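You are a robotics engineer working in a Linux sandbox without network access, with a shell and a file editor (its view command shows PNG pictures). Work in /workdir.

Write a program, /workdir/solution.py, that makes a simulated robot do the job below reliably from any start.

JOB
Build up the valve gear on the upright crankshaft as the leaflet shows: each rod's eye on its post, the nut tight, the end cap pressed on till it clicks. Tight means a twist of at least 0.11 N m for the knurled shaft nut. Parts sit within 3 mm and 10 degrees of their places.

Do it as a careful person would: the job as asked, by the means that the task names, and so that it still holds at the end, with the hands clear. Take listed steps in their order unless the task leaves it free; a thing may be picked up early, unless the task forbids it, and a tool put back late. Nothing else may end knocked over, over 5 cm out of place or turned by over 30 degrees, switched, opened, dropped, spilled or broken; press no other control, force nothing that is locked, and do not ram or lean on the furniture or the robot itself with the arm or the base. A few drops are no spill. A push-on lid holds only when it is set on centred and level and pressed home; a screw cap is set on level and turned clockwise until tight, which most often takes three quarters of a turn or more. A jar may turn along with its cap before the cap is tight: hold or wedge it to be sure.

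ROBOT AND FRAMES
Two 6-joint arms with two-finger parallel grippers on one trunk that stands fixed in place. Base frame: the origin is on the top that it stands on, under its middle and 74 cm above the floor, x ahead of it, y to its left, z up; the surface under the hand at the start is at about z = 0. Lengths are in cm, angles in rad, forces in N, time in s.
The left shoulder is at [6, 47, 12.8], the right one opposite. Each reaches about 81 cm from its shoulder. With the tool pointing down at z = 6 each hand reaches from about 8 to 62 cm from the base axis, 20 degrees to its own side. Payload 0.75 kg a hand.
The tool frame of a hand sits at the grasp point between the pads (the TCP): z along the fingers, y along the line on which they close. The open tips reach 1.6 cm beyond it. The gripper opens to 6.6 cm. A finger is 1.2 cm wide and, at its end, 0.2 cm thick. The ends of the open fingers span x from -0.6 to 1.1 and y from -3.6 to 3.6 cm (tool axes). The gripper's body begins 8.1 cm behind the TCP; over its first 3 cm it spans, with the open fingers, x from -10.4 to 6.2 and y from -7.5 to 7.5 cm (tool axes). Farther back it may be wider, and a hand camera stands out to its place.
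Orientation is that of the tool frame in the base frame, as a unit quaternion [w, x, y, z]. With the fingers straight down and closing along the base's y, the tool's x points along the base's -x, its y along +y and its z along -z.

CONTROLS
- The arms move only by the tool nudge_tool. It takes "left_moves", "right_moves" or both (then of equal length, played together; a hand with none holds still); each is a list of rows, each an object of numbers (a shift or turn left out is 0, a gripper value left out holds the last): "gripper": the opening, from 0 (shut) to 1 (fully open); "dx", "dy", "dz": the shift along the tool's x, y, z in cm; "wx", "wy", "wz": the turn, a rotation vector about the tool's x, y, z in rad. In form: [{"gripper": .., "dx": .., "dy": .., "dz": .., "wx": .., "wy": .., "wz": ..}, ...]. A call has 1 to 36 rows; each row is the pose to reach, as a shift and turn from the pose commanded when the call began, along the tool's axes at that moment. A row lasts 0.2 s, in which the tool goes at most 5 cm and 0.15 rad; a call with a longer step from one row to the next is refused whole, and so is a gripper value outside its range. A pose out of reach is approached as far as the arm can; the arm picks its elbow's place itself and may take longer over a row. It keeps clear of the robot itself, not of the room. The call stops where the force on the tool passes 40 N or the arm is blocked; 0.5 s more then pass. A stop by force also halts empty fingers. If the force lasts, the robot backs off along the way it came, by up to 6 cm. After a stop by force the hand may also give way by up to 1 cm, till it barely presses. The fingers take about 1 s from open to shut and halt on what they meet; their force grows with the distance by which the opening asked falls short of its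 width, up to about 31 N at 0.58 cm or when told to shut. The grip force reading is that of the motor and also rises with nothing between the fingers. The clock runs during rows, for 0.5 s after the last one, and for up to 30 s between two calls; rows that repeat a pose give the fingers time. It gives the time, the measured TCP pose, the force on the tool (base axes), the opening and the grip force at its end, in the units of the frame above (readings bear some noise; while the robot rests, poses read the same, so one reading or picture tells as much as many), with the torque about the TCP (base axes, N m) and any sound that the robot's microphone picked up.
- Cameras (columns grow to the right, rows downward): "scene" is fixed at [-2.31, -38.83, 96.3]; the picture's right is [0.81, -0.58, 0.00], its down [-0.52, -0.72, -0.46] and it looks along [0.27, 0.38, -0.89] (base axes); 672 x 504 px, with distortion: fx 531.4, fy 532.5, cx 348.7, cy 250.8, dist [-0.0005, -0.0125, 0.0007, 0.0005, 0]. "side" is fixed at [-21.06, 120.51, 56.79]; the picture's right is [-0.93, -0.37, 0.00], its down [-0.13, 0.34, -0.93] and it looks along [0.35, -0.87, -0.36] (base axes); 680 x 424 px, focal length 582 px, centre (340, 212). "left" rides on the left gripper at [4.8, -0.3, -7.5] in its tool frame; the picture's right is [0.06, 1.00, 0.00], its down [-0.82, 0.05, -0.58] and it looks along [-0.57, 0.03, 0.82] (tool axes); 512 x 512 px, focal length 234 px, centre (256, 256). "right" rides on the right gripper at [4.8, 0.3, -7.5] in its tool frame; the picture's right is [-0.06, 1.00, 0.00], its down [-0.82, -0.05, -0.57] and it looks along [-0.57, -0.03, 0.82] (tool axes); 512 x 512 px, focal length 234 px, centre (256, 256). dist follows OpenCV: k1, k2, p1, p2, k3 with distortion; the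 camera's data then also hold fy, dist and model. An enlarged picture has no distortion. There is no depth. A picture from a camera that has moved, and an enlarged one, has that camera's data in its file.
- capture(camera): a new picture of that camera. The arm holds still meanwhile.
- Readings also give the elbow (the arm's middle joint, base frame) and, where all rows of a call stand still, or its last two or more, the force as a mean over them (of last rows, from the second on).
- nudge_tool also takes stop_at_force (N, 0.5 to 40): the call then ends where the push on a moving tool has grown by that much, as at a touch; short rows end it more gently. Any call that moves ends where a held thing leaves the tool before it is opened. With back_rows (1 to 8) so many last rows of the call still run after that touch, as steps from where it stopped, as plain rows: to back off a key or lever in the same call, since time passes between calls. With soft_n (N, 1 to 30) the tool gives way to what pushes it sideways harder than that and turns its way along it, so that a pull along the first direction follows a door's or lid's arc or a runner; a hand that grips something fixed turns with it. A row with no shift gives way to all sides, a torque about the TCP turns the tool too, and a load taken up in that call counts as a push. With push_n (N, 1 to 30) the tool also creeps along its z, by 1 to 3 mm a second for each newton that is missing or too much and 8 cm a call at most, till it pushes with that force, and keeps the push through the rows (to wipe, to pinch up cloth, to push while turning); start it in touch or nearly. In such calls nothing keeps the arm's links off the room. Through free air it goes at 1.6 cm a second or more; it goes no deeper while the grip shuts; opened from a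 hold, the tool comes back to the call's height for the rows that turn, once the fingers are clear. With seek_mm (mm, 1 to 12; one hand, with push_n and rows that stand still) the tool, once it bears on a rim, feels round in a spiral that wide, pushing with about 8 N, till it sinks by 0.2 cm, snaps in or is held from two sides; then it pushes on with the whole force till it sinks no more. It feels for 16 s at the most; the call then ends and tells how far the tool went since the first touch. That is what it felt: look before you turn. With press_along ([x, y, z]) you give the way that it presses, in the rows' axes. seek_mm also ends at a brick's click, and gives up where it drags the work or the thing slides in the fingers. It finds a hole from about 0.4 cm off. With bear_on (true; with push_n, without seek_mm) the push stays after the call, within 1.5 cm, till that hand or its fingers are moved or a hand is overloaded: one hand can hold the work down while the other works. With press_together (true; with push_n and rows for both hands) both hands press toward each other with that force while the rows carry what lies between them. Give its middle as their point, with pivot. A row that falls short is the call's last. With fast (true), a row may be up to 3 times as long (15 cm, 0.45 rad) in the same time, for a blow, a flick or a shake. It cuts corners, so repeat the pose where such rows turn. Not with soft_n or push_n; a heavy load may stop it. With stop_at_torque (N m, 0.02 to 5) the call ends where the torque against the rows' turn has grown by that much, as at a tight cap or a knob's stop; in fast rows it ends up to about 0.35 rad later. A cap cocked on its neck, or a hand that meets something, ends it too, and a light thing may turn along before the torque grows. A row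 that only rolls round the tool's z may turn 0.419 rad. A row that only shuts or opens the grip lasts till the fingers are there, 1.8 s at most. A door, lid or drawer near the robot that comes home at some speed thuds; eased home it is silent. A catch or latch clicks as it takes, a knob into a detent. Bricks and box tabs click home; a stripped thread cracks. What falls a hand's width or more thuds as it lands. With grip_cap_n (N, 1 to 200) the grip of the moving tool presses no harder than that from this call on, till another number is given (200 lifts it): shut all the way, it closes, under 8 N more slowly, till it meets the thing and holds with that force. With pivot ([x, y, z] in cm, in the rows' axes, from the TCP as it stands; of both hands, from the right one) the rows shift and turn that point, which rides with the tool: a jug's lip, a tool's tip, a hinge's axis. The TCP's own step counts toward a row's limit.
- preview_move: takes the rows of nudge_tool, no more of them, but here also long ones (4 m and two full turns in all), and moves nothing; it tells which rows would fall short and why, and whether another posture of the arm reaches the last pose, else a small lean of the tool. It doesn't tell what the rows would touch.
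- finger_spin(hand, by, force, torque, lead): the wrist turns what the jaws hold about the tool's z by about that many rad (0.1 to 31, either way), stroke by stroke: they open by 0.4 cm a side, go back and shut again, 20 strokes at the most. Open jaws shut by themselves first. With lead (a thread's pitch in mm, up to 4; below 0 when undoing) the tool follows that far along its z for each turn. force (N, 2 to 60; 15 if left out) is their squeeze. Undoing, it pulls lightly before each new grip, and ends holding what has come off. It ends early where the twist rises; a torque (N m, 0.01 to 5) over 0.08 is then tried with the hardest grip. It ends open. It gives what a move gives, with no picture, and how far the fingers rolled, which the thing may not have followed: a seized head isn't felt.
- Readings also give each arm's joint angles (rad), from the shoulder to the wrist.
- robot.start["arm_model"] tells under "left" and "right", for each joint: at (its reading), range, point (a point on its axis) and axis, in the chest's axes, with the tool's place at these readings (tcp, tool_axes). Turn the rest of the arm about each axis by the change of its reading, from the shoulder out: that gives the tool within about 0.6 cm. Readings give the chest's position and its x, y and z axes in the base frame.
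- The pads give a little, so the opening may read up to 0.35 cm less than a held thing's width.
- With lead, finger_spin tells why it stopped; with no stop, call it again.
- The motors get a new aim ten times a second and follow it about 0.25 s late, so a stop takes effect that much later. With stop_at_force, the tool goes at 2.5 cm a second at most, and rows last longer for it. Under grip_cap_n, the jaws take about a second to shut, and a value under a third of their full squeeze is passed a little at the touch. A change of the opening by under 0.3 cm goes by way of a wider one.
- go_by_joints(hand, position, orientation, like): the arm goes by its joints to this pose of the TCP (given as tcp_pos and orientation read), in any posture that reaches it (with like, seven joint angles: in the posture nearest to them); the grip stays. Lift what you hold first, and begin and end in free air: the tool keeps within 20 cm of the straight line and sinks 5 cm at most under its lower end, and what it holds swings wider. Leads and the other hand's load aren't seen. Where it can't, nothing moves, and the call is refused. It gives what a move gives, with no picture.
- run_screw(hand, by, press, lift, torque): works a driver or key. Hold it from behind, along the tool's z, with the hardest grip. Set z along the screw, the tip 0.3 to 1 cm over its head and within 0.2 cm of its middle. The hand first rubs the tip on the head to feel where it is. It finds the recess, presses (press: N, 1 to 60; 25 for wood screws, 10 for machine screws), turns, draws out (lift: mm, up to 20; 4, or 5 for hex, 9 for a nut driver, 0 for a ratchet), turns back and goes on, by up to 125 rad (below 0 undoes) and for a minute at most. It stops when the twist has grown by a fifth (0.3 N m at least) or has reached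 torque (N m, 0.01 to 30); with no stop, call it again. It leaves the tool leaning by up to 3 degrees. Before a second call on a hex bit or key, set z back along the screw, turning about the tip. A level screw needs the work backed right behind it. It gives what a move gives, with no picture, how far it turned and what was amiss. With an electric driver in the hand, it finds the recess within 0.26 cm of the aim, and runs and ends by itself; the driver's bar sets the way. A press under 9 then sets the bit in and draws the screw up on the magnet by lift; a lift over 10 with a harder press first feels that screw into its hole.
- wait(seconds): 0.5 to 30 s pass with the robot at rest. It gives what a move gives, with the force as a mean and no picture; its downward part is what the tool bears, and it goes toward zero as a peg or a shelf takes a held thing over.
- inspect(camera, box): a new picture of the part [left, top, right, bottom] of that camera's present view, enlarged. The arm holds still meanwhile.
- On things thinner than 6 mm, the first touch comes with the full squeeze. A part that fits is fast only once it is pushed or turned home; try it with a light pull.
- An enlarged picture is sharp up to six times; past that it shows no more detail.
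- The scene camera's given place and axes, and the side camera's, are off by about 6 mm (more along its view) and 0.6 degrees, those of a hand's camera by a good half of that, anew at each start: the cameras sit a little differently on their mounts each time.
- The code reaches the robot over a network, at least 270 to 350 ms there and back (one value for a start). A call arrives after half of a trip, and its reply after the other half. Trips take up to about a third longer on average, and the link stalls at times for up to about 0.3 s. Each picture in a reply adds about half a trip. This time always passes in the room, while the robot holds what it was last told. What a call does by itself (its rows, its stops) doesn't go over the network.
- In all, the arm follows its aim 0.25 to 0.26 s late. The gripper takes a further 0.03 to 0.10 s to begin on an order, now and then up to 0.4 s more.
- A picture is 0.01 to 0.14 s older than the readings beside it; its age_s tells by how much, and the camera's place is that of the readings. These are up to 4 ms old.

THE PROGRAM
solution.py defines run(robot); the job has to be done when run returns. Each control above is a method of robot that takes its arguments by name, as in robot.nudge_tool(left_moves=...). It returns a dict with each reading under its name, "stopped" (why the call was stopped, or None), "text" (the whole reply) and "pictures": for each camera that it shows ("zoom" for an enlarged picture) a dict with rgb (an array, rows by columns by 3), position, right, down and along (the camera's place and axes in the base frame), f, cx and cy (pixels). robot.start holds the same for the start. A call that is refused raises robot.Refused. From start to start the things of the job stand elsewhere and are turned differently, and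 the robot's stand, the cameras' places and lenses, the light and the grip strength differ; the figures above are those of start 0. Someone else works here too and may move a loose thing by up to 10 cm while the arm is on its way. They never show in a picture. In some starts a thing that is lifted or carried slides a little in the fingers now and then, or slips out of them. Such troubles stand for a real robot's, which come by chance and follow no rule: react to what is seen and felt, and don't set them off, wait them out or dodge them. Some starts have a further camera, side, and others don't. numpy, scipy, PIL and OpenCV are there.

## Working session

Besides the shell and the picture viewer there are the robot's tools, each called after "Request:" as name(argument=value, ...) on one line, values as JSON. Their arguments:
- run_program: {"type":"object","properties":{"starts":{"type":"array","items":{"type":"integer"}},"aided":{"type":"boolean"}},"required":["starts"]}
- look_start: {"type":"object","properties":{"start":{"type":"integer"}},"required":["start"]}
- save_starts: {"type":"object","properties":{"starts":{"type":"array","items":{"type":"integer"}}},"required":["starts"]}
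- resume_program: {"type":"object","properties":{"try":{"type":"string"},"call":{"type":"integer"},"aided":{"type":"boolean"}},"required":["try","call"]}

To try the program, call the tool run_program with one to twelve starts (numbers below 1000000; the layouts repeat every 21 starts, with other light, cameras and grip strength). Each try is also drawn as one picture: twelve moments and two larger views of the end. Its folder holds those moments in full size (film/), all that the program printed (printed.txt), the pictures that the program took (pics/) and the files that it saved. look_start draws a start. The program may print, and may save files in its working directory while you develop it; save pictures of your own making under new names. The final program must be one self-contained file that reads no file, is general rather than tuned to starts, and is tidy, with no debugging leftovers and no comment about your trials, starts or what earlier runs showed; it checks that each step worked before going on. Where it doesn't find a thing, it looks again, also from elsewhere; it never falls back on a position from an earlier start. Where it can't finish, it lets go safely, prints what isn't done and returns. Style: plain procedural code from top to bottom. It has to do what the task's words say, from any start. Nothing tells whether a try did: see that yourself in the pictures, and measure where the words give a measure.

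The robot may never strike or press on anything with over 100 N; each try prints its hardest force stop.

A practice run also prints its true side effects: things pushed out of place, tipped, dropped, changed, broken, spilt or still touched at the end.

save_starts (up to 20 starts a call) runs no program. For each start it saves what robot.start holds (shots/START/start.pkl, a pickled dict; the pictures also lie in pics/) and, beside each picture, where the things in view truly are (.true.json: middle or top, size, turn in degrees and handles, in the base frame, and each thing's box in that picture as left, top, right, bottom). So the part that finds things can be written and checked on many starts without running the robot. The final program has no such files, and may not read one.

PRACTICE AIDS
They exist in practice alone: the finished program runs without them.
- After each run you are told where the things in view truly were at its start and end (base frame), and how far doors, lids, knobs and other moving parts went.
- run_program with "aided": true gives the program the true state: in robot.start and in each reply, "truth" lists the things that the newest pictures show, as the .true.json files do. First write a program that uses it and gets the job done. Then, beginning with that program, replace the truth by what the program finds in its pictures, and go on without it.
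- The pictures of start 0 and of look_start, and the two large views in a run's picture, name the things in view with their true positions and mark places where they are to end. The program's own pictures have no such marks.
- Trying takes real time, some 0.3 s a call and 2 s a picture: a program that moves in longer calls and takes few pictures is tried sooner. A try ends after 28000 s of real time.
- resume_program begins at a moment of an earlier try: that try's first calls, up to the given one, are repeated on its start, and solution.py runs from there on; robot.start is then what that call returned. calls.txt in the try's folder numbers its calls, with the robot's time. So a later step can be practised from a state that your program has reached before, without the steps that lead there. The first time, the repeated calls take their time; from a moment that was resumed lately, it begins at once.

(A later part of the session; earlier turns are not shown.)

```bash
cd /workdir && sed -n 1101,1640p solution.py
```

```text
def measure(picture, camera, name, guess, span, turns, prior, covered=None, about_ring=False):
    """Searches round a guess for a part, up to span away and at the given turns; returns its pose and score."""
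    model = PARTS[name]
    local, centre = inv(guess) @ camera, np.r_[(0, 0) if about_ring else model["centre"], model["height"]]
    size = 160
    cell = max(2.2 * (span + model["radius"] + 3 * about_ring) / size, 0.04)
    spectrum = smooth_spectrum(plan_view(picture, local, centre, size, cell, covered), max(0.7, 0.05 / cell))
    ticks = (np.arange(size) - size // 2) * cell
    near = np.hypot(*np.meshgrid(ticks, ticks)) <= span
    found = []
    for yaw in [0] if model["even"] else turns:
        place = pose(centre) @ upright(0, 0, 0, yaw) @ pose(-centre)
        scores = match_map(spectrum, model, local, centre, place, cell) * near
        row, column = np.unravel_index(scores.argmax(), scores.shape)
        found.append((scores.max(), shifted(place, (ticks[column], ticks[row], 0))))
    T = inv(local) @ max(found, key=lambda f: f[0])[1]
    scale = picture["f"] / T[2, 3]
    step = max(0.04, 5 / scale)
    T, score, _ = fit([picture], model, T, np.clip(0.1 * scale, 4, 14), step, prior, covered, 2.0)
    if model["keyed"] and not model["centre"].any() and len(turns) > 12:
        T = T @ upright(0, 0, 0, np.radians(3 * flat_scores(picture, model, T).argmax()))
    T, score, _ = fit([picture], model, T, 4, step, prior, covered)
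    return camera @ T, score


def likeness(picture, camera, name, T, covered):
    """How well the picture has both a part's outline and its inner marks, in their place and direction."""
    model, local, size, cell = PARTS[name], inv(T) @ camera, 160, 0.07
    centre = np.r_[model["centre"], model["height"]]
    spectrum = smooth_spectrum(plan_view(picture, local, centre, size, cell, covered), 0.5)
    with_edges = lambda which: {**model, "solids": [(*solid[:3], which) for solid in model["solids"]]}
    halves = ({**model, "marks": []}, with_edges("")) if model["marks"] else (with_edges("tb"), with_edges("s"))
    shares = [match_map(spectrum, half, local, centre, np.eye(4), cell)[size // 2, size // 2] for half in halves]
    return np.sqrt(np.maximum(shares, 0).prod())


def colour_of(picture, camera, name, T):
    model = PARTS[name]
    points = around((*model["centre"], 0.7 * model["height"]), model["face"])
    points = grid(np.linspace(2.4, 4.6, 6), [-0.15, 0.15], [0.8]) if model["length"] else points
    r, g, b = np.median(tones_at(picture, apply(inv(camera) @ T, points)[None], 0.7)[0], 0) - 25
    if g > 1.25 * r + 8:
        return "green"
    return "glare" if min(r, g) > 220 else "gold" if r - b > 0.19 * (r + b) + 8 else "dark" if r < 70 else "grey"


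def has_own_colour(picture, camera, name, T):
    return colour_of(picture, camera, name, T) in PARTS[name]["colours"]


def tumbled_at(name, place, yaw, over):
    """The pose of a part that lies on place, tipped over by that angle with its top toward yaw."""
    T = pose(place, about_z(yaw) @ about_y(over)) @ pose(-middle(name, np.eye(4)))
    return shifted(T, UP * (place[2] - lowest_point(name, T)))


def posture_maps(picture, camera, covered, name, place, size, cell):
    """For each angle by which a part may be tipped: the poses tried and, at each shift from place, the best one's
    number and the length of the picture's edges that it explains."""
    plane = place + UP * 0.8
    spectrum = smooth_spectrum(plan_view(picture, camera, plane, size, cell, covered), max(0.7, 0.07 / cell))
    for over in (0, 0.35, 0.8, 1.22, 1.57, 1.91, 2.35, 2.8, np.pi):
        poses = [tumbled_at(name, place, yaw, over) for yaw in np.radians(np.arange(0, 360, 15 if 0 < over < 3 else 360))]
        fields = [stamp(TUMBLED[name], camera, plane, T, size, cell) for T in poses]
        scores = np.array([fft.ifft2(spectrum * np.conj(fft.fft2(field))).real - 0.2 * np.count_nonzero(field) for field in fields])
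        yield poses, scores.argmax(0), scores.max(0) * cell


def right_way_round(picture, camera, name, T):
    """Of the two poses that give the same outline: the flywheel is alike on both faces, the coupling has pins on its top."""
    other = T @ pose(UP * PARTS[name]["height"], HEAD_DOWN)
    if name == "coupling":
        facing, away = sorted((T, other), key=lambda T: -T[:3, 2] @ (camera[:3, 3] - middle(name, T)))
        r, _, b = tones_at(picture, apply(inv(camera) @ facing, ring(0, 0, 1.225, 1.0, 0.05)[0])[None], 1.4)[0].T
        warmth = np.log(r / b)
        return facing if np.percentile(warmth, 96) - np.median(warmth) > 0.15 else away
    return other if name == "flywheel" and T[2, 2] < 0 else T


def posture_of(picture, camera, covered, name, place, span):
    """Searches round a place on the table for a round part in any posture. Takes the one that explains the most edges, with a
    bias toward those in which a part rests by itself; returns it and the share of its edges seen in their weakest direction."""
    model, size = TUMBLED[name], 128
    cell = 2.1 * (span + PARTS[name]["radius"] + 0.4) / size
    ticks, found = (np.arange(size) - size // 2) * cell, []
    near, scale = np.hypot(*np.meshgrid(ticks, ticks)) <= span, picture["f"] / norm(camera[:3, 3] - place)
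    for poses, best, scores in posture_maps(picture, camera, covered, name, place, size, cell):
        row, column = np.unravel_index(np.where(near, scores, -np.inf).argmax(), scores.shape)
        T = inv(camera) @ shifted(poses[best[row, column]], (ticks[column], ticks[row], 0))
        T = camera @ fit([picture], model, T, np.clip(0.15 * scale, 4, 14), 0.08, (0.3, 0.3, 0.3, 0.15, 0.15, 0.01), covered)[0]
        field = stamp(model, camera, middle(name, T), T, 160, 0.05)
        view = fft.ifft2(smooth_spectrum(plan_view(picture, camera, middle(name, T), 160, 0.05, covered), 0.5))
        shares, ways = (fft.ifftshift(view) * np.conj(field)).real[field != 0], field[field != 0]
        least = min(np.average(np.r_[shares, 0], weights=np.r_[abs(ways + way) ** 8, 1]) for way in (1, 1j, -1, -1j))
        explained = (shares - 0.3).sum() * (1.25 if abs(np.sin(2 * tilt(T))) < 0.25 else 1)
        found.append((explained if least > 0.15 else least - 1000, T, least))
    _, T, share = max(found, key=lambda f: f[0])
    return right_way_round(picture, camera, name, T), share


def parts_left():
    return [name for name, _ in STEPS[state["built"]:]]


def sheaves_left():
    return [name for name in parts_left() if name in SHEAVES] or SHEAVES


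def kin_of(name):
    return SHEAVES if name in SHEAVES else (name,)


def wanted(name):
    """How many parts of this kind are still to be put on."""
    return sum(other in kin_of(name) for other in parts_left())


def renamed(item, name):
    """The same sheave, taken for one whose flat lies another way."""
    old, new = (complex(*PARTS[n]["centre"]) for n in (item["name"], name))
    return {**item, "name": name, "pose": item["pose"] @ upright(0, 0, 0, np.angle(old / new))}


def named_by_flat(picture, camera, item):
    """A sheave under the name that its flat and its colour bear out best."""
    def support(other):
        scores = flat_scores(picture, PARTS[other["name"]], inv(camera) @ other["pose"])
        return scores[np.arange(-3, 4)].max() + 0.2 * has_own_colour(picture, camera, other["name"], other["pose"])

    return max((renamed(item, name) for name in sheaves_left()), key=support)


def overlap(a, b):
    return any(gap_to_part(p["name"], p["pose"], middle(q["name"], q["pose"])[None, :2])[0] < 0.2 for p, q in ((a, b), (b, a)))


def floor_under(point):
    """The point below on the stand's plate, or else between the heights of the table and a tray's floor."""
    x, y, _ = apply(inv(state["stand"]), point)
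    return np.r_[point[:2], PLATE_TOP if -4.8 < x < 7.8 and abs(y) < 9.5 else 0.2]


def ring_candidates(picture, camera, covered, centre, half):
    """Places where the picture has the circles of some part, the clearest first."""
    size, cell, eye = 32 * int(half / 1.6 + 3), 0.1, camera[:3, 3]
    plane = floor_under(centre) + UP
    spectrum, found = smooth_spectrum(plan_view(picture, camera, plane, size, cell, covered), 0.6), []
    for name in [name for name in PARTS if name not in SHEAVES[1:] and wanted(name)]:
        z, *radii = PARTS[name]["rings"]
        scale = (eye[2] - plane[2]) / (eye[2] - plane[2] + 1 - z)
        scores = match_map(spectrum, {"solids": [], "marks": [(0, 0, r * scale, 0) for r in radii]}, camera, plane, pose(plane), cell)
        for row, column in zip(*np.nonzero((scores == ndimage.maximum_filter(scores, 15)) & (scores > 0.38))):
            ray = plane + np.array([column - size // 2, row - size // 2, 0]) * cell - eye
            floor = floor_under(eye + ray)[2]
            place = np.r_[(eye + ray * (floor + z - eye[2]) / ray[2])[:2], floor]
            found.append((scores[row, column] + PARTS[name]["lead"], name, place))
    return sorted(found, key=lambda f: -f[0])[:40]


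def doubts(item):
    """How often such a sighting has led to nothing."""
    name, place = item["name"], middle(item["name"], item["pose"])[:2]
    reach = 1.2 if PARTS[name]["length"] else PARTS[name]["radius"] + 0.2
    return sum(old["name"] == name and norm(middle(name, old["pose"])[:2] - place) < reach for old in state["doubted"])


def credit(item):
    """A sighting's score, less a little if better ones elsewhere account for all the parts of its kind."""
    better = sum(other["name"] in kin_of(item["name"]) and other["score"] > item["score"] and not overlap(other, item)
                 for other in state["loose"])
    return item["score"] - 0.12 * (better >= wanted(item["name"]))


def spot_parts(picture, camera, covered, centre, half):
    """The loose parts that a picture shows round centre."""
    found = []
    for promise, name, place in ring_candidates(picture, camera, covered, centre, half):
        model, is_rod = PARTS[name], PARTS[name]["length"] > 0
        if any(gap_to_part(other["name"], other["pose"], place[None, :2])[0] < 0 and credit(other) > promise + 0.1 for other in found):
            continue
        guess = pose(place - np.r_[model["centre"], 0] * (not is_rod))
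        T, _ = measure(picture, camera, name, guess, 0.5, np.radians(np.arange(0, 360, 5 if is_rod else 20)),
                       (0.3, 0.3, 0.25, 0.01, 0.01, 0.1), covered, is_rod)
        colour = colour_of(picture, camera, name, T)
        item = {"name": name, "pose": upright(*T[:3, 3], heading(T)), "sure": False}
        if name in SHEAVES:
            item = renamed(item, max(sheaves_left(), key=lambda other: colour in PARTS[other]["colours"]))
        match = likeness(picture, camera, name, T, covered) - 0.15 * (doubts(item) + (colour not in PARTS[item["name"]]["colours"]))
        if match > 0.45:
            found = with_part(found, {**item, "score": match + model["lead"]})
    return found


def spot_tumbled(picture, camera, covered, centre, half, name, known):
    """Things round centre, other than the known parts, that may be this round part in some posture."""
    size, cell, found = 32 * int(half / 1.6 + 2), 0.1, []
    scores = np.max([scores for _, _, scores in posture_maps(picture, camera, covered, name, floor_under(centre), size, cell)], 0)
    rows, columns = np.nonzero((scores == ndimage.maximum_filter(scores, 21)) & (scores > 0.8))
    aside = np.rint(ring(0, 0, (PARTS[name]["radius"] + 0.8) / cell, 0, 1)[0]).astype(int)
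    scores[rows, columns] -= 0.7 * scores[(rows[:, None] + aside[:, 1]) % size, (columns[:, None] + aside[:, 0]) % size].max(1)
    places = (np.c_[columns, rows] - size // 2)[np.argsort(-scores[rows, columns])] * cell + centre[:2]
    for other in known:
        places = places[gap_to_part(other["name"], other["pose"], places) > 0]
    for place in places[:6]:
        T, share = posture_of(picture, camera, covered, name, floor_under(np.r_[place, 0]), 0.8)
        item = {"name": name, "pose": T, "sure": False}
        score = share - 0.15 * (doubts(item) + (not has_own_colour(picture, camera, name, T)))
        if score > 0.27 and not any(overlap(item, other) for other in known):
            found.append({**item, "score": score / 2, "stray": True})
    return found


def with_part(items, item):
    """The list with item in place of weaker sightings at its place."""
    if any(overlap(other, item) and (other["sure"], credit(other)) > (item["sure"], credit(item)) for other in items):
        return items
    return [other for other in items if not overlap(other, item)] + [item]


def forget(item):
    for kind in ("loose", "hunches"):
        state[kind] = [other for other in state[kind] if other is not item]


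def note_clutter(picture, camera, covered, centre, half):
    """Notes where on the table the picture shows edges: rims, parts and other things that lie there."""
    size, cell, centre = int(half / 0.125) * 2, 0.125, np.r_[centre[:2], 0.8]
    rows, columns = np.nonzero(abs(plan_view(picture, camera, centre, size, cell, covered)) > 0.75)
    old = state["clutter"]
    seen = apply(inv(camera), np.c_[old, np.full(len(old), centre[2])])
    renewed = inside(picture, pixels(picture, seen)) & ~covered(seen) & (abs(old - centre[:2]).max(1) < half)
    state["clutter"] = np.vstack([old[~renewed], (np.c_[columns, rows] - size // 2) * cell + centre[:2]])


def rims_beside(picture, camera, covered, name, T):
    """Points on the long, sharp, straight edges beside a round part: the rims of trays and of the stand's plate."""
    size, cell, centre, turns = 260, 0.05, np.r_[middle(name, T)[:2], RIM_TOP], np.radians(np.arange(180))
    field = plan_view(picture, camera, centre, size, cell, covered)
    rows, columns = np.nonzero(abs(field) > 0.15)
    at, value = columns + 1j * rows - size // 2 * (1 + 1j), field[rows, columns]
    keep = abs(at) * cell > PARTS[name]["radius"]
    at, value = at[keep], value[keep]
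    agreeing = [(value * np.exp(-2j * a)).real > 0.95 * abs(value) for a in turns]
    turned = [at[use] * np.exp(-1j * a) for a, use in zip(turns, agreeing)]
    lengths = np.array([np.bincount(np.rint(p.real).astype(int) + size, abs(value[use]) * cell, 2 * size)
                        for p, use in zip(turned, agreeing)], float)
    lengths -= ndimage.uniform_filter1d(lengths, 9, axis=1)
    points = np.zeros(0)
    for i, j in zip(*np.nonzero((lengths == ndimage.maximum_filter(lengths, (15, 5))) & (lengths > 1.2))):
        along = turned[i].imag[abs(turned[i].real - (j - size)) < 1]
        if abs(j - size) * cell > PARTS[name]["radius"] - 0.1 and len(np.unique(along // 4)) * 4 * cell > 4.9:
            points = np.r_[points, (j - size + 1j * np.arange(*np.percentile(along, [2, 98]), 3)) * np.exp(1j * turns[i]) * cell]
    return np.c_[points.real, points.imag, np.zeros(len(points))] + centre


def may_be(item, name):
    """A sheave that has not been seen upright from close by may be any sheave."""
    return item["name"] == name or name in SHEAVES and item["name"] in SHEAVES and (not item["sure"] or tilt(item["pose"]) > 0)


def unaccounted(name):
    """Whether more parts of this kind are still to be put on than have been sighted."""
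    return wanted(name) > sum(item["name"] in kin_of(name) for item in state["loose"] + state["hunches"])


def overlook(target, turned=0.0, sought=None, half=14):
    """Brings a hand's camera over a place on the table and notes what lies round it, or one sought part in any posture."""
    views = []
    for hand in HANDS:
        for lean in (0, 0.2, -0.25, 0.4, -0.5, 0.6):
            for roll_by in (0, 0.8, -0.8):
                q = viewpoint(hand, target, 32, lean, roll_by + turned, 0, 0.12)
                if q is not None and clearance(hand, q, floor=15) > 2.5:
                    views.append((abs(lean) + 0.1 * abs(roll_by) + 0.01 * norm(target - SHOULDER[hand]), hand, q))
    if not views:
        return
    _, hand, q = min(views, key=lambda view: view[0])
    make_way(hand)
    if state[hand]["width"] < FULL_OPENING - 0.3:
        grip(hand, FULL_OPENING)
    if not gets_to(hand, q):
        return
    view = photograph(hand, around(target, half), 1.0), camera_pose(hand), behind_work(hand)
    note_clutter(*view, target, half)
    items = spot_parts(*view, target, half)
    for item in items:
        if sought is None or may_be(item, sought) or unaccounted(item["name"]):
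            stray = sought is not None and not any(overlap(item, other) and not other.get("stray") for other in state["loose"])
            state["loose"] = with_part(state["loose"], {**item, "stray": stray})
    known = [item for item in state["loose"] if item["score"] > 0.55] + [item for item in items if item["score"] > 0.72]
    if sought in TUMBLED and not any(item["name"] == sought and item.get("stray") for item in known):
        state["hunches"] += spot_tumbled(*view, target, half, sought, known)


def table_places(shift=0.0):
    """Places from which the pictures cover all that the hands can reach."""
    return [np.array([x - shift, y + shift, 0.5]) for row, y in enumerate(np.arange(-33.5, 39, 18)) for x in (15, 33, 51)[::(-1) ** row]]


def best_sighting(name):
    """The likeliest loose part of that name; one that has gone astray comes first, as it may lie on another."""
    items = [item for item in state["loose"] + state["hunches"] if may_be(item, name)]
    return max(items, key=lambda item: (item.get("stray", False), item["name"] == name, item["score"]), default=None)


def plan_search(lost=None):
    """Plans where to look for a part: round the place where one went astray, then everywhere, twice."""
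    shifts = () if lost is None else ((0, 0), (9, 9), (-9, 9), (-9, -9), (9, -9))
    state.update(lost=lost, leads=[(np.r_[lost[:2] + shift, 0.5], 0) for shift in shifts],
                 rounds=[(place, turned) for turned, shift in ((1.0, 0), (-1.0, 6)) for place in table_places(shift)])


def find(name):
    """A sighting of a loose part; where one is lacking, goes on with the search."""
    while not best_sighting(name) or state["leads"] and unaccounted(name):
        if not state["rounds"]:
            raise Missing("the %s is not found within reach" % name)
        state["mishap"] = True
        overlook(*(state["leads"] or state["rounds"]).pop(0), name)
    return best_sighting(name)

# ---------------------------------------------------------------- picking up and putting down

HOVER, DRAG = 5.0, 6.5
OVER_STUD = STUD_TOP + 1.9
PITCH_RANGE = (-0.71, 0.8)


def is_tumbled(name, T):
    """Whether a round part is tipped too far to be gripped where it is when upright."""
    return name in TUMBLED and tilt(T) > 0.8


def opening_for(name, T=np.eye(4)):
    """How far the fingers open for a part; for a tumbled one, wide enough for its flange."""
    return min((2 * PARTS[name]["radius"] if is_tumbled(name, T) else PARTS[name]["width"]) + 1.0, FULL_OPENING)


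def held_pose(hand, q=None):
    return tool_pose(hand, q) @ state[hand]["held"]


def at_height(T, z):
    return shifted(T, UP * (z - T[2, 3]))


def eased(hand, T, held, most=0.16):
    """Joint readings that hold a part at T, tipped away from the shoulder no more than the arm's reach requires."""
    for lean in np.arange(0, most + 0.001, 0.02):
        R = turn(lean * np.cross(outward(hand, T[:3, 3]), UP))
        q = solve(hand, pose(T[:3, 3], R @ T[:3, :3]) @ inv(held))
        if q is not None:
            return q
    return None


def delivery(hand, index, held):
    """The pose in which the hand can set a part that it holds this way on its seat, or None."""
    name, seat = STEPS[index]
    seat = state["stand"] @ seat
    if not PARTS[name]["keyed"]:
        way = -outward(hand, seat[:3, 3])
        seat = seat @ upright(0, 0, 0, np.arctan2(way[1], way[0]) - heading(seat @ inv(held)))
    rod = PARTS[name]["length"] > 0
    level_from = seat[2, 3] + 2 if rod else max(seat[2, 3], SHOULDER_TOP) + 0.5
    path = [eased(hand, seat, held, 0), eased(hand, at_height(seat, level_from), held, 0.04),
            eased(hand, at_height(seat, OVER_STUD), held)]
    if any(q is None or abs(q[5]) > JOINT_HIGH[5] - 0.08 for q in path) or rod and held[0, 0] < 0:
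        return None
    return seat


def column_is_clear(hand, T, opening):
    """Whether the tool can go straight between T and its hovering place above."""
    path = []
    for rise in (HOVER, HOVER / 2, 0, -0.4):
        path.append(solve(hand, shifted(T, UP * rise)))
        if path[-1] is None or abs(path[-1][5]) > JOINT_HIGH[5] - 0.04 or abs(path[-1][5] - path[0][5]) > 1:
            return False
    return all(clearance(hand, q, opening) > 0.6 for q in path[:3])


def pitched(yaw, pitch):
    """The hand's orientation with the camera's side toward yaw and lowered by pitch."""
    return about_z(yaw) @ about_y(pitch) @ HEAD_DOWN


def levelling_pitch(held):
    """The hand's pitch at which a part that it holds this way is upright."""
    return np.arctan2(-held[0, 2], -held[2, 2])


def pinch_point(name, T):
    """Where the fingertips close on a part; on a tumbled one, under the middle of its widest disc that is off the floor."""
    if not is_tumbled(name, T):
        return apply(T, (*PARTS[name]["centre"], PARTS[name]["tips"]))
    floor = lowest_point(name, T)
    discs = [(shape[2], apply(T, (*shape[:2], (low + high) / 2))) for shape, low, high, _ in TUMBLED[name]["solids"]]
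    point = max(discs, key=lambda d: (d[1][2] > floor + 0.4, d[0]))[1]
    return np.r_[point[:2], max(point[2] - 0.55, floor + 0.3)]


def grasp_pose(point, R, opening):
    """A leaning hand pinches near the lower corner of its pads, high enough for both fingertips to clear the table."""
    corner = 0.7 * np.clip(R[2, 0], -0.55, 0.55)
    rise = (0.46 - abs(corner)) * abs(R[2, 0]) + max(0, (opening / 2 + 0.1) * abs(R[2, 1]) - 0.2)
    return pose(point + UP * rise - R @ (PINCH - (corner, 0, 0)), R)


def finger_gaps(goal, opening, points):
    """How far points lie from the open fingers and the space between them."""
    x, y, z = (apply(inv(goal), points) - PINCH).T
    return np.max([abs(x) - 0.46 + 0.3 * z, abs(y) - opening / 2 - 0.4 + 0.44 * z, z], axis=0)


def grips(hand, item, level_only=False):
    """Tool poses in which the hand can take a loose part, each with its cost, the best first."""
    name, T = item["name"], item["pose"]
    point, opening, found = pinch_point(name, T), opening_for(name, T), []
    others = [outline_points(other["name"], other["pose"]) for other in state["loose"] if not overlap(other, item)]
    solid = np.vstack([item.get("rims", np.zeros((0, 3))), *others])
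    solid = solid[norm(solid - point, axis=1) < 7]
    vague = state["clutter"][norm(state["clutter"] - point[:2], axis=1) < 6]
    vague = vague[gap_to_part(name, T, vague) > 0.35]
    vague = np.c_[vague, np.full(len(vague), point[2] + 0.4)]
    inward = np.angle(-outward(hand, point)[:2] @ [1, 1j])
    yaws = heading(T) + np.array([0, np.pi]) if PARTS[name]["length"] else inward + np.radians(np.arange(0, 360, 6))
    turns = [(pitched(yaw, 0), along) for yaw in yaws for along in (0, -0.2, 0.2)]
    if not level_only:
        turns += [(hand_down(hand, point, yaw, lean)[:3, :3], 0) for lean in np.arange(-5, 5) * 0.15 if lean for yaw in yaws]
        turns += [(pitched(yaw, pitch), 0) for pitch in (-0.7, -0.6, -0.45, -0.25, 0.25, 0.45, 0.6, 0.7) for yaw in yaws]
    back = shifted(tool_pose(hand), -UP * HOVER)
    for R, along in turns:
        if max(abs(R[2, 1]), abs(R[:, 1] @ T[:3, 2])) > min(0.6 / PARTS[name]["width"], 0.42):
            continue
        goal = grasp_pose(point + along * R[:, 0], R, opening)
        gap = finger_gaps(goal, opening, solid).min(initial=1)
        cost = 6 / (1 + np.exp((gap - 0.1) / 0.08)) + 4 * max(-gap, 0) + 2 * abs(along)
        cost += np.exp(-(np.maximum(finger_gaps(goal, opening, vague), 0) / 0.3) ** 2).sum() / (45 if item["sure"] else 15)
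        cost += sum(4 * (old[:3, 1] @ R[:, 1]) ** 8 for old in state["shunned"] if norm((old - goal)[:2, 3]) < 2)
        pitch = levelling_pitch(R.T @ T[:3, :3])
        cost += 3 * np.arccos(min(-R[2, 2], 1)) + 8 * abs(pitch - np.clip(pitch, *PITCH_RANGE)) + 10 * abs(R[:, 1] @ T[:3, 2])
        cost += 0.15 * abs(wrap(heading(R) - inward))
        cost -= 0.5 * item.get("looks", 0) * (norm((back - goal)[:3, 3]) < 3 and np.trace(back[:3, :3].T @ R) > 2.98)
        found.append((cost, goal))
    return ((cost, goal) for cost, goal in sorted(found, key=lambda f: f[0]) if column_is_clear(hand, goal, opening))


def direct_grips(item, index):
    """For each hand that can take a part straight to its seat, the cost and tool pose of its best grip."""
    for hand in HANDS if item["name"] == STEPS[index][0] and tilt(item["pose"]) == 0 else ():
        far = norm((state["stand"][:3, 3] - SHOULDER[hand])[:2])
        for cost, goal in grips(hand, item, True) if far < 59 else ():
            if delivery(hand, index, inv(goal) @ item["pose"]) is not None:
                yield cost + 0.25 * max(far - 50, 0), hand, goal
                break


def hooks(hand, item):
    """Tool poses that put the shut fingertips into a rod's ring, each with its cost."""
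    for yaw, pitch, _ in grid(np.radians(np.arange(0, 360, 10)), [0, 0.25, -0.25, 0.5, -0.5, 0.7, -0.7], [0]):
        R = pitched(yaw, pitch)
        goal = grasp_pose(item["pose"][:3, 3] + UP * 0.2 + 0.6 * R[:, 2] * (1 - UP), R, 0)
        if column_is_clear(hand, goal, 0) and column_is_clear(hand, dragged(hand, goal), 0):
            yield abs(pitch) - 0.3 * min(clearance(hand, solve(hand, goal)), 2.5), goal


def dragged(hand, T):
    return shifted(T, -DRAG * outward(hand, T[:3, 3]))


def best_grip(item, index):
    """The hand and tool pose for a loose part, and what they do with it: "put on", "set down" or "drag". Or None."""
    found = [(*option, "put on") for option in direct_grips(item, index)]
    found += [(cost + 3, hand, goal, "set down") for hand in HANDS for cost, goal in islice(grips(hand, item), 1)]
    if not found and PARTS[item["name"]]["length"]:
        found = [(cost, hand, goal, "drag") for hand in HANDS for cost, goal in hooks(hand, item)]
    return min(found, key=lambda f: f[0])[1:] if found else None


def rod_slope(picture, camera, covered, name, T):
    """The pose of a rod near T that may lie with one end, or both, on something."""
    slopes = ((0, 0), (0, -0.17), (0, -0.33), (1.2, 0), (1.2, 0.17), (2.0, 0.28))
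    guesses = [upright(*T[:2, 3], floor_under(T[:3, 3])[2] + rise, heading(T)) @ pose(R=about_y(slope)) for rise, slope in slopes]
    fits = [measure(picture, camera, name, guess, 2.0, np.radians([-4, 0, 4]), (0.3, 0.3, 0.3, 0.1, 0.1, 0.1), covered)[0]
            for guess in guesses]
    return max(fits, key=lambda T: likeness(picture, camera, name, T, covered))


def closer_sighting(picture, camera, covered, item):
    """Measures a loose part in a picture from close by; returns the new sighting, or None if it is not there.
    Once something has gone amiss, the part may lie in any posture."""
    name, T, is_rod = item["name"], item["pose"], PARTS[item["name"]]["length"] > 0
    if state["mishap"] and not is_rod:
        T, share = posture_of(picture, camera, covered, name, floor_under(middle(name, T)), max(2.0, 1.2 * PARTS[name]["radius"]))
        if tilt(T) > 0.12:
            share -= 0.15 * (not has_own_colour(picture, camera, name, T))
            as_before = norm(middle(name, T) - middle(name, item["pose"])) < 1.2 and abs(T[:3, 2] @ item["pose"][:3, 2]) > 0.96
            least = 0.18 if as_before else PARTS[name]["least"] - 0.12
            return {"name": name, "pose": T, "score": share + 0.2, "sure": True} if share > least else None
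        T = pose(middle(name, T) - middle(name, np.eye(4)))
    prior, turns = (0.3, 0.3, 0.3, 0.01, 0.01, 0.1), np.radians(np.arange(0, 360, 4 if is_rod else 10))
    T = measure(picture, camera, name, T, 2.0, turns, prior, covered)[0]
    if state["mishap"] and is_rod:
        T = rod_slope(picture, camera, covered, name, T)
    if name in SHEAVES:
        other = named_by_flat(picture, camera, {"name": name, "pose": T})
        name = other["name"]
        T = measure(picture, camera, name, other["pose"], 0.3, [0], prior, covered)[0]
    match = likeness(picture, camera, name, T, covered)
    T = T if is_rod and tilt(T) > 0.07 else upright(*T[:3, 3], heading(T))
    return {"name": name, "pose": T, "score": match + PARTS[name]["lead"], "sure": True} if match > 0.42 else None


def give_up(item):
    forget(item)
    state["doubted"].append(item)


def look_at_part(hand, item):
    """Puts a sighting from close by in place of an earlier one, and returns it; None if the part is not there."""
    name, camera, covered = item["name"], camera_pose(hand), behind_work(hand)
    centre, half = middle(name, item["pose"]), min(PARTS[name]["radius"] + 2.2, 5)
    picture = photograph(hand, np.vstack([around(centre, half), outline_points(name, item["pose"])]), 1.05)
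    note_clutter(picture, camera, covered, centre, half + 1)
    seen = closer_sighting(picture, camera, covered, item)
    if seen is None:
        give_up(item)
        if item["score"] > 0.55:
            plan_search(centre)
        return None
    forget(item)
    seen["looks"] = item.get("looks", 0) + 1
    if name in TUMBLED:
        seen["rims"] = np.vstack([item.get("rims", np.zeros((0, 3))), rims_beside(picture, camera, covered, seen["name"], seen["pose"])])
    state["loose"] = [other for other in state["loose"] if not overlap(other, seen)] + [seen]
    state["hunches"] = [other for other in state["hunches"] if other["name"] != seen["name"]]
    return seen
```

```bash
cd /workdir && sed -n 1641,2174p solution.py
```

```text
def look_at_held(hand, on_stand=False):
    """Measures how the part sits in the fingers, where it may have slid down, and notes it. Returns whether it is seen there."""
    name, guess, camera = state[hand]["holds"], held_pose(hand), camera_pose(hand)
    picture, covered = photograph(hand, outline_points(name, guess), 1.25), behind_fingers(hand)
    if on_stand:
        covered = behind(bare_stand(), inv(camera) @ state["stand"], covered)
    turns = np.radians(np.arange(-20, 21, 4) if on_stand or PARTS[name]["length"] else np.arange(0, 360, 10))
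    fits = {sink: measure(picture, camera, name, guess @ pose(-UP * sink), 0.8, turns, (0.3, 0.3, 0.3, 0.1, 0.1, 0.1), covered)
            for sink in (0, 0.3, 0.6)}
    T, score = fits[max(fits, key=lambda sink: fits[sink][1] - 0.1 * sink)]
    if score > PARTS[name]["least"]:
        state[hand]["held"] = inv(tool_pose(hand)) @ T
    return score > PARTS[name]["least"]


def fingers_hold(hand, name, tumbled=False):
    if tumbled:
        return any(-0.35 < state[hand]["width"] - 2 * shape[2] < 0.03 for shape, *_ in TUMBLED[name]["solids"])
    return -0.35 < state[hand]["width"] - PARTS[name]["width"] < 0.12


def reach_down(hand, goal, level):
    """Lowers the open fingers to a grasp, keeping the point level in its place; returns whether they get all the way."""
    slide(hand, shifted(goal, UP * 1.7), opening=state[hand]["opening"])
    home_in(hand, shifted(level, UP * 1.7), inv(goal) @ level, 0.2, 0.6, 0.06)
    for height in (0.7, 0):
        slide(hand, shifted(goal, UP * height), 1.0)
        if (tool_pose(hand) - goal)[2, 3] > height + 0.3 and state["reply"][hand + "_ft_force"][2] > 12:
            return False
    home_in(hand, level, inv(goal) @ level, 0.12, 0.12, 0.03, 4)
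    return (tool_pose(hand) - goal)[2, 3] < 0.3


def take(hand, item, goal):
    """Grips a loose part and lifts it; returns whether the grip is as planned. Where the fingertips land on something
    a second time, the part may be lying on that, and they close just above it."""
    name, T, item["looks"] = item["name"], item["pose"], 0
    again = any(norm((old - goal)[:2, 3]) < 2 for old in state["shunned"])
    state[hand]["opening"] = opening_for(name, T)
    state["shunned"].append(goal)
    down = reach_down(hand, goal, upright(*pinch_point(name, T)))
    if not (down or again):
        raise Trouble("a fingertip lands on something beside the %s" % name)
    if not down:
        slide(hand, shifted(tool_pose(hand), UP * 0.1), 0.5, free=False)
    grip(hand, 0)
    forget(item)
    if not fingers_hold(hand, name, is_tumbled(name, T)):
        state["doubted"] += [item] * (down and state[hand]["width"] > 0.9)
        plan_search(middle(name, T))
        raise Trouble("the fingers did not close on the %s" % name)
    state["shunned"].pop()
    state[hand].update(holds=name, held=inv(goal if down else between(goal, tool_pose(hand), 0.5)) @ T)
    state["clutter"] = state["clutter"][gap_to_part(name, T, state["clutter"]) > 0.6]
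    slide(hand, shifted(goal, UP * HOVER))
    return down


def drag(hand, item, goal):
    """Hooks a rod that no grip reaches by its ring, and draws it nearer."""
    forget(item)
    plan_search(middle(item["name"], dragged(hand, item["pose"])))
    state[hand]["opening"] = 0
    grip(hand, 0)
    if reach_down(hand, goal, upright(*item["pose"][:3, 3])):
        slide(hand, dragged(hand, goal), 1.0, free=False)
    slide(hand, shifted(tool_pose(hand), UP * HOVER))


def open_fingers(hand):
    state[hand]["holds"] = None
    grip(hand, max(state[hand]["opening"], state[hand]["width"] + 0.6), grip_cap_n=200)


def free_spots(shape):
    """Poses on the bare table or a tray's floor that leave room round these points (x, y), the roomiest and handiest first."""
    taken = cKDTree(np.vstack([state["clutter"], apply(state["stand"], grid(np.arange(-5, 8), np.arange(-9, 10), [0]))[:, :2],
                               *[outline_points(item["name"], item["pose"])[:, :2] for item in state["loose"]]]))
    spots = [upright(x, y, 0, yaw) for x, y, yaw in grid(np.arange(10, 47, 2.0), np.arange(-36, 37, 2.0), np.arange(12) * np.pi / 6)]
    rooms = [taken.query(np.vstack([apply(T, shape), T[:3, 3]])[:, :2], distance_upper_bound=3)[0].min() for T in spots]
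    costs = [np.hypot(T[0, 3] - 14, T[1, 3]) / 10 - min(room, 2.5) for T, room in zip(spots, rooms)]
    return [spots[i] for i in np.argsort(costs) if rooms[i] > 0.8]


def release_pose(hand):
    """The tool pose over the origin that holds its part on the table, as nearly upright as the hand's body allows."""
    name, held = state[hand]["holds"], state[hand]["held"]
    T = pose(R=pitched(0, np.clip(levelling_pitch(held), *PITCH_RANGE)))
    lowest = min(lowest_point(name, T @ held), apply(T, PINCH)[2] - 0.2 - 0.2 * abs(T[2, 0]))
    return shifted(T, -np.r_[middle(name, T @ held)[:2], lowest])


def toppling_poses(release, held):
    """Tool poses that draw a part standing on its edge back and down, so that it turns upright between the fingertips,
    and the grasp from the other side by which one that stays on its side can be turned further."""
    way, sink = np.sign(levelling_pitch(held)), apply(release, PINCH)[2] - 0.4
    return ([shifted(release, (way * back, 0, -min(depth, sink))) for back, depth in ((0.8, 0.35), (1.6, 0.7), (2.4, 1.4))],
            [grasp_pose(np.array([way * 1.5, 0, 0.4]), pitched(0, -0.7 * way), 0)])


def set_down(hand, index):
    """Puts the held part where a hand can take it on to its seat.
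    One that the hand cannot turn upright is stood on its edge and, lightly held, toppled the rest of the way."""
    name, opening = state[hand]["holds"], state[hand]["opening"]
    stays = abs(levelling_pitch(state[hand]["held"])) < 0.75 and look_at_held(hand)
    release, held = release_pose(hand), state[hand]["held"]
    drawn, regrasp = toppling_poses(release, held) if name in TUMBLED and tilt(release @ held) > 0.3 else ([], [])
    shape = [p for T in (release, *drawn) for p in (*outline_points(name, T @ held), *apply(T, finger_points(opening)[::8]))]
    for spot in free_spots(np.array(shape)):
        goal, T = spot @ release, spot @ release @ held
        landed = {"name": name, "pose": upright(*T[:2, 3], 0.2, heading(T)), "score": 2, "sure": True, "stray": True}
        if (all(column_is_clear(hand, spot @ end, opening) for end in (release, *drawn[-1:], *regrasp))
                and (not stays or any(direct_grips(landed, index)))
                and route(hand, state[hand]["q"], solve(hand, shifted(goal, UP * HOVER)))):
            break
    else:
        raise Trouble("there is no free place for the %s" % name)
    state["clutter"] = np.vstack([state["clutter"], around(spot[:3, 3], 1.5)[:, :2]])
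    travel(hand, solve(hand, shifted(goal, UP * HOVER)))
    slide(hand, shifted(goal, UP * 1.2), free=False)
    slide(hand, shifted(goal, -UP * 0.35), 0.8, free=False)
    if (tool_pose(hand) - goal)[2, 3] > 0.9:
        raise Trouble("something lies where the %s was to go" % name)
    state[hand]["holds"] = None
    if stays:
        state["loose"].append(landed)
    else:
        plan_search(spot[:3, 3])
    for end in drawn:
        slide(hand, spot @ end, 0.6, free=False, grip_cap_n=4)
    open_fingers(hand)
    slide(hand, shifted(spot @ (release, *drawn)[-1], UP * HOVER))


def hover_over(index):
    """Brings a hand over the part of a step and measures it.
    Returns the sighting, the hand, its grasp and what that is good for."""
    name, item = STEPS[index][0], None
    for _ in range(25):
        seen = item is not None and may_be(item, name)
        item = item if seen else find(name)
        choice = best_grip(item, index) if item.get("approaches", 0) < 3 else None
        if choice is None:
            give_up(item)
            item = None
            continue
        hand, goal, _ = choice
        change = to_vector(inv(tool_pose(hand)) @ shifted(goal, UP * HOVER))
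        if seen and norm(change[:3]) < 3 and norm(change[3:]) < 0.5:
            return item, *choice
        make_way(hand)
        if state[hand]["width"] < min(opening_for(name, item["pose"]) + 2, FULL_OPENING) - 0.3:
            grip(hand, FULL_OPENING)
        state["shunned"].append(goal)
        item["approaches"] = item.get("approaches", 0) + 1
        travel(hand, solve(hand, shifted(goal, UP * HOVER)))
        state["shunned"].pop()
        item = look_at_part(hand, item)
    raise Trouble("there is no way to take the %s" % name)


def fetch(index):
    """Takes up the part of a step so that it can be put on; returns the hand that holds it."""
    for _ in range(8):
        item, hand, goal, purpose = hover_over(index)
        if purpose == "drag":
            drag(hand, item, goal)
        elif take(hand, item, goal) and purpose == "put on":
            return hand
        else:
            set_down(hand, index)
    raise Trouble("the %s cannot be brought within reach" % STEPS[index][0])

# ---------------------------------------------------------------- putting the parts on

FEEL_ROUND = [(0, 0, 0)] * 2 + [(r * np.cos(a), r * np.sin(a), 0) for r in (0.16, 0.3) for a in np.radians([0, 120, 240, 60, 180, 300])]
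LOWEST_TIPS, LOWEST_ROD = STUD_TOP - 9.3, STUD_TOP - 10.05
THREAD_TOP, PITCH, FREE_TURN, TIGHT = 18.2, 0.125, 26.0, 0.16


def carry(hand, goal, speed=0.8, **options):
    """Moves the held part straight to goal."""
    start = held_pose(hand)
    count = int(norm((goal - start)[:3, 3]) / speed) + 1
    path = [eased(hand, between(start, goal, (i + 1) / count), state[hand]["held"], 0.24) for i in range(count)]
    if any(q is None for q in path):
        raise Trouble("a place on the stand is out of reach")
    follow(hand, path, 1.5 * speed, **options)


def peck(hand, goal, depth, tolerance):
    """Aims the wrist so that the part will pass through goal, then lowers it by the shoulder to depth below that."""
    held = state[hand]["held"]
    home_in(hand, goal, held, tolerance, np.inf, 0.2 * tolerance, 8)
    q = state[hand]["q"].copy()
    q[1] = trimmed(hand, shifted(goal, -UP * depth), held)[1]
    follow(hand, [q], 0.35, free=False)


def pass_edge(hand, seat, edge, through, tolerance):
    """Lowers the held part past the height of an edge to the height through, feeling round if it is held up."""
    seen = True
    for offset in FEEL_ROUND:
        goal = shifted(at_height(seat, edge), state[hand]["bias"] + offset)
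        carry(hand, shifted(goal, UP * 0.5))
        peck(hand, goal, edge - through + 0.5, tolerance)
        if through <= held_pose(hand)[2, 3] < edge - 0.15:
            carry(hand, at_height(held_pose(hand), through - 0.5), 0.4, free=False)
        if held_pose(hand)[2, 3] < through:
            return
        carry(hand, at_height(held_pose(hand), edge + 0.6))
        seen_before, seen = seen, look_at_held(hand, True)
        if not (seen or seen_before) or tilt(held_pose(hand)) > 0.25:
            break
    raise Trouble("the %s does not go on" % state[hand]["holds"])


def lower_to(hand, seat, z):
    """Slides the held part down the shaft to the height z."""
    while held_pose(hand)[2, 3] > z + 0.45:
        height = max(z, held_pose(hand)[2, 3] - 3)
        carry(hand, shifted(at_height(seat, height), state[hand]["bias"]), free=False)
        if held_pose(hand)[2, 3] > height + 1.0:
            raise Trouble("the %s jams on the way down" % state[hand]["holds"])
        if height == z:
            break


def push_till_click(hand, seat):
    for z in np.arange(seat[2, 3] - 0.3, seat[2, 3] - 3.5, -0.3):
        if state["clicked"] or state["reply"][hand + "_ft_force"][2] > 28:
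            break
        carry(hand, shifted(at_height(seat, z), state[hand]["bias"]), 0.3, free=False)


def is_seated(name, T, seat):
    """Whether a part at T is down on its seat, a rod with its eye on the post; the nut may also be anywhere on the thread."""
    model, above = PARTS[name], (T - seat)[2, 3]
    aside = max(norm((apply(T, point) - apply(seat, point))[:2]) for point in ((0, 0, 0), (model["length"], 0, 0)))
    turned = abs(wrap(heading(T) - heading(seat))) * model["keyed"]
    highest = THREAD_TOP - seat[2, 3] if name == "nut" else 0
    return aside < 0.48 and -0.35 < above < highest + 0.35 and tilt(T) < (0.06 if model["length"] else 0.12) and turned < 0.15


def look_at_seat(hand, name, seat):
    """Makes sure that a part that has been let go is on its seat, and learns from it just where the shaft is."""
    camera = camera_pose(hand)
    picture = photograph(hand, outline_points(name, seat), 1.3)
    covered = behind(bare_stand(), inv(camera) @ state["stand"], behind_fingers(hand))
    T, score = measure(picture, camera, name, seat, 0.5, np.radians([-4, 0, 4]), (0.2, 0.2, 0.3, 0.03, 0.03, 0.1), covered)
    if score < PARTS[name]["least"] or not is_seated(name, T, seat):
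        raise Trouble("the %s is not on its seat" % name)
    state[hand]["bias"] += 0.4 * ((T - seat)[:3, 3] * [1, 1, 0] - state[hand]["bias"])


def withdraw(hand):
    """Raises the hand over the top of the stud."""
    carry(hand, at_height(held_pose(hand), OVER_STUD), 2.0)


def stand_has_moved(hand):
    """Looks whether the stand is still in its place, and notes the new one if it is not."""
    picture, camera, covered = photograph(hand), camera_pose(hand), behind_hand(hand)
    for shift in [(0, 0, 0), *ring(0, 0, 0.8, 0, 1)[0]]:
        T, score, _ = fit([picture], built_stand(), inv(camera) @ shifted(state["stand"], shift), 5, 0.15,
                          (0.3, 0.3, 0.3, 0.003, 0.003, 0.03), covered)
        if score > 0.72:
            break
    score, T = (score, camera @ T) if score > 0.72 else search_stand(picture, camera, covered)
    stand = upright(*apply(T, UP * SHOULDER_TOP)[:2], 0, heading(T))
    if score < 0.72 or norm((stand - state["stand"])[:2, 3]) < 0.33 and abs(wrap(heading(stand) - heading(state["stand"]))) < 0.015:
        return False
    state["stand"] = stand
    for either in HANDS:
        state[either]["bias"] = np.zeros(3)
    return True


def seat_for(hand, index):
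    seat = delivery(hand, index, state[hand]["held"])
    if seat is None:
        raise Trouble("the %s cannot be put on as it sits in the fingers" % STEPS[index][0])
    return seat


def bring_over_stud(hand, index):
    state["carrier"] = hand, state[hand]["held"]
    for _ in range(3):
        travel(hand, eased(hand, at_height(seat_for(hand, index), OVER_STUD), state[hand]["held"]))
        if not look_at_held(hand):
            raise Trouble("the %s is not seen in the fingers" % STEPS[index][0])
        if not stand_has_moved(hand):
            break
    return seat_for(hand, index)


def slip_on(hand, index):
    """Puts the held part on the shaft, takes it down to its seat, or the nut to the thread, and lets go."""
    name, seat = STEPS[index][0], bring_over_stud(hand, index)
    rest = at_height(seat, THREAD_TOP) if name == "nut" else seat
    z, state["clicked"] = rest[2, 3], False
    if PARTS[name]["length"]:
        carry(hand, shifted(at_height(seat, z + 2.2), state[hand]["bias"]), 1.5)
        look_at_held(hand, True)
        pass_edge(hand, seat, z + PIN_LENGTH, z + 0.65, 0.05)
        lowest = max(z, LOWEST_ROD)
    else:
        pass_edge(hand, seat, STUD_TOP, STUD_TOP - 0.4, 0.06 if name == "cap" else 0.1)
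        if z < SHOULDER_TOP:
            pass_edge(hand, seat, SHOULDER_TOP, SHOULDER_TOP - 0.4, 0.06)
        lowest = max(z, LOWEST_TIPS - PARTS[name]["tips"])
    lower_to(hand, seat, lowest)
    if name == "cap":
        push_till_click(hand, seat)
    elif lowest == z:
        carry(hand, shifted(rest, state[hand]["bias"] - UP * 0.6), 0.4, free=False, rest=2)
    state["lost"] = seat[:3, 3]
    open_fingers(hand)
    look_at_seat(hand, name, rest)


def on_axis(hand, z):
    """The pose of a round part on the shaft at the height z, turned as the hand is."""
    return upright(*(state["stand"][:3, 3] + state[hand]["bias"])[:2], z, heading(held_pose(hand)))


def grip_nut(hand, seat):
    """Winds the open hand back and shuts it on the nut, with the wrist's axis on the stud."""
    z = max(seat[2, 3], THREAD_TOP - state["turned"] * PITCH / (2 * np.pi))
    grip(hand, 3.3)
    if held_pose(hand)[2, 3] > z + 0.8:
        carry(hand, on_axis(hand, z))
    home_in(hand, on_axis(hand, z), state[hand]["held"], 0.15, 0.4, 1)
    roll(hand, -6)
    home_in(hand, on_axis(hand, z), state[hand]["held"], 0.07, 0.15, 1)
    grip(hand, 0)
    if not fingers_hold(hand, "nut"):
        raise Trouble("the fingers did not close on the nut")
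    carry(hand, shifted(held_pose(hand), -UP * 0.1), 0.3, free=False)


def stroke(hand):
    """Turns the nut as far as the wrist goes: at once while it runs free, then step by step. Returns whether it is tight."""
    if state["turned"] < FREE_TURN:
        before, state["turned"] = state["turned"], FREE_TURN
        state["turned"] = before + roll(hand, 6, 0.3, stop_at_torque=0.15)
        return False
    twists, start = [0.0] * 5, held_pose(hand)
    while -SIDE[hand] * state[hand]["aim"][5] < JOINT_HIGH[5] - 0.1 and norm((held_pose(hand) - start)[:2, 3]) < 0.3:
        state["turned"] += roll(hand, 0.1 if max(twists[-2:]) > 0.12 else 0.25)
        twists.append(twist(hand))
        if np.mean(twists[-5:]) > TIGHT:
            return True
    return False


def tighten(hand, seat):
    state[hand]["held"] = pose(UP * (PINCH[2] + PARTS["nut"]["tips"]), HEAD_DOWN)
    for _ in range(14):
        grip_nut(hand, seat)
        if stroke(hand):
            grip(hand, opening_for("nut"))
            roll(hand, SIDE[hand] * state[hand]["q"][5])
            look_at_seat(hand, "nut", seat)
            return
    raise Trouble("the nut does not come tight")


def press_home(hand, seat):
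    """Presses the cap with the shut fingertips."""
    withdraw(hand)
    grip(hand, 0)
    state[hand]["held"] = pose(PINCH + UP * PARTS["cap"]["height"], HEAD_DOWN)
    carry(hand, on_axis(hand, seat[2, 3] + 0.8))
    home_in(hand, on_axis(hand, seat[2, 3] + 0.8), state[hand]["held"], 0.07, 0.3, 1)
    push_till_click(hand, on_axis(hand, seat[2, 3]))
    carry(hand, on_axis(hand, seat[2, 3] + 0.8))
    grip(hand, FULL_OPENING)
    look_at_seat(hand, "cap", seat)
    if not state["clicked"]:
        raise Trouble("the cap does not click")

# ---------------------------------------------------------------- setting things right after a mishap

def near_shaft(place, reach):
    return place is not None and norm((place - state["stand"][:3, 3])[:2]) < reach


def lift_clear(hand):
    """Notes whether the part has gone from the fingers, and raises the hand straight off the work."""
    arm = state[hand]
    if arm["adrift"]:
        swing(hand, arm["q"])
    if arm["holds"]:
        grip(hand, 0, 6)
        if has_lost(hand):
            arm["holds"] = None
            plan_search(held_pose(hand)[:3, 3])
    if arm["shut"] and not arm["holds"]:
        open_fingers(hand)
    T = tool_pose(hand)
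    if near_shaft(T[:3, 3], 4.5) and SHAFT_FOOT < T[2, 3] < OVER_STUD + 1:
        withdraw(hand)
    elif T[2, 3] < HOVER + 1:
        follow(hand, straight(hand, T, shifted(T, UP * 4)) or [arm["q"]], 2.0)


def free_hands(index):
    """Gets both hands clear of the work, and empty."""
    for hand in HANDS:
        lift_clear(hand)
        if state[hand]["holds"]:
            set_down(hand, index)


def look_over_stand(index):
    """Brings the empty hand that last carried a part to the stand back over it, and checks the stand's place."""
    hand, held = state["carrier"]
    state[hand]["held"] = held
    make_way(hand)
    grip(hand, FULL_OPENING)
    travel(hand, eased(hand, at_height(seat_for(hand, index), OVER_STUD), state[hand]["held"]))
    stand_has_moved(hand)
    return hand


def look_on_shaft(hand, index):
    """The pose of a step's part if it hangs or sits anywhere on the shaft, else None."""
    name, seat, camera = STEPS[index][0], state["stand"] @ STEPS[index][1], camera_pose(hand)
    guesses = [at_height(seat, z) for z in (seat[2, 3], seat[2, 3] + 1, SHOULDER_TOP, STUD_TOP) if z >= seat[2, 3]]
    picture = photograph(hand, np.vstack([outline_points(name, T) for T in guesses]), 1.3)
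    covered, found = behind(built_stand(), inv(camera) @ state["stand"], behind_fingers(hand)), []
    is_rod = PARTS[name]["length"] > 0
    turns = np.radians(np.arange(-60, 61, 4) if is_rod else np.arange(0, 360, 5))
    for guess in guesses:
        found.append(measure(picture, camera, name, guess, 1.0, turns, (0.3, 0.3, 0.3, 0.08, 0.08, 0.1), covered, is_rod))
    T, match = max(found, key=lambda f: f[1])
    return T if match > (1.16 * PARTS[name]["least"] if near_shaft(T[:3, 3], 0.5) else 0.64) else None


def take_off(hand, name, T):
    """Takes a part that sits badly on the shaft and lifts it off again."""
    T = upright(*T[:2, 3], max(T[2, 3], LOWEST_ROD), heading(T))
    if not PARTS[name]["length"]:
        state[hand]["held"] = inv(grasp_pose(pinch_point(name, T), pitched(heading(tool_pose(hand)), 0), 0)) @ T
    state[hand]["opening"] = opening_for(name)
    grip(hand, opening_for(name))
    carry(hand, at_height(T, OVER_STUD))
    carry(hand, T, 1.5)
    home_in(hand, T, state[hand]["held"], 0.1, 0.12, 0.03, 4)
    grip(hand, 0)
    if not fingers_hold(hand, name):
        raise Trouble("the fingers did not close on the %s" % name)
    state[hand]["holds"], state["lost"] = name, None
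    withdraw(hand)


# ---------------------------------------------------------------- the job

def get_ready():
    """Finds the stand and the leaflet, learns the arms' errors and looks over the table."""
    find_stand()
    place_leaflet(first_leaflet_scores())
    for hand, views in zip(HANDS[::1 if state["stand"][1, 3] > 0 else -1], (6, 5)):
        calibrate(hand, views)
    find_leaflet()
    for place in table_places():
        overlook(place)


def try_step(index):
    """Does a step from wherever an earlier attempt has left it."""
    name, T = STEPS[index][0], None
    if state["carrier"]:
        hand = look_over_stand(index)
        if near_shaft(state["lost"], 6):
            T = look_on_shaft(hand, index)
            plan_search(state["lost"])
    if T is None:
        state.update(carrier=None, lost=None)
        hand = fetch(index)
        slip_on(hand, index)
    elif not is_seated(name, T, state["stand"] @ STEPS[index][1]):
        take_off(hand, name, T)
        slip_on(hand, index)
    if name == "nut":
        tighten(hand, state["stand"] @ STEPS[index][1])
    if name == "cap" and not state["clicked"]:
        press_home(hand, state["stand"] @ STEPS[index][1])
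    withdraw(hand)


def do_step(index, attempts=10):
    state["carrier"] = None
    plan_search()
    for attempt in range(attempts):
        try:
            if attempt:
                state["mishap"] = True
                free_hands(index)
            return try_step(index)
        except (Trouble, state["robot"].Refused) as trouble:
            if attempt == attempts - 1 or isinstance(trouble, Missing):
                raise


def let_go():
    """Puts down what the hands hold, as well as can be."""
    for _ in range(6):
        try:
            return free_hands(state["built"])
        except (Trouble, state["robot"].Refused):
            continue


def run(robot):
    begin(robot)
    try:
        get_ready()
        for index in range(len(STEPS)):
            do_step(index)
            state["built"] += 1
            state["loose"] = [item for item in state["loose"] if wanted(item["name"])]
    except (Trouble, robot.Refused) as trouble:
        print("Not done, because %s: %s." % (trouble, ", ".join(parts_left())))
        if "leaflet" not in state:
            return
        let_go()
    for hand in HANDS:
        try:
            park(hand)
        except (Trouble, robot.Refused) as trouble:
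            print("The %s hand is not parked, because %s." % (hand, trouble))
```

```bash
cd /workdir && cp solution.py dev/clean_030.py
```

```text
(no output)
```

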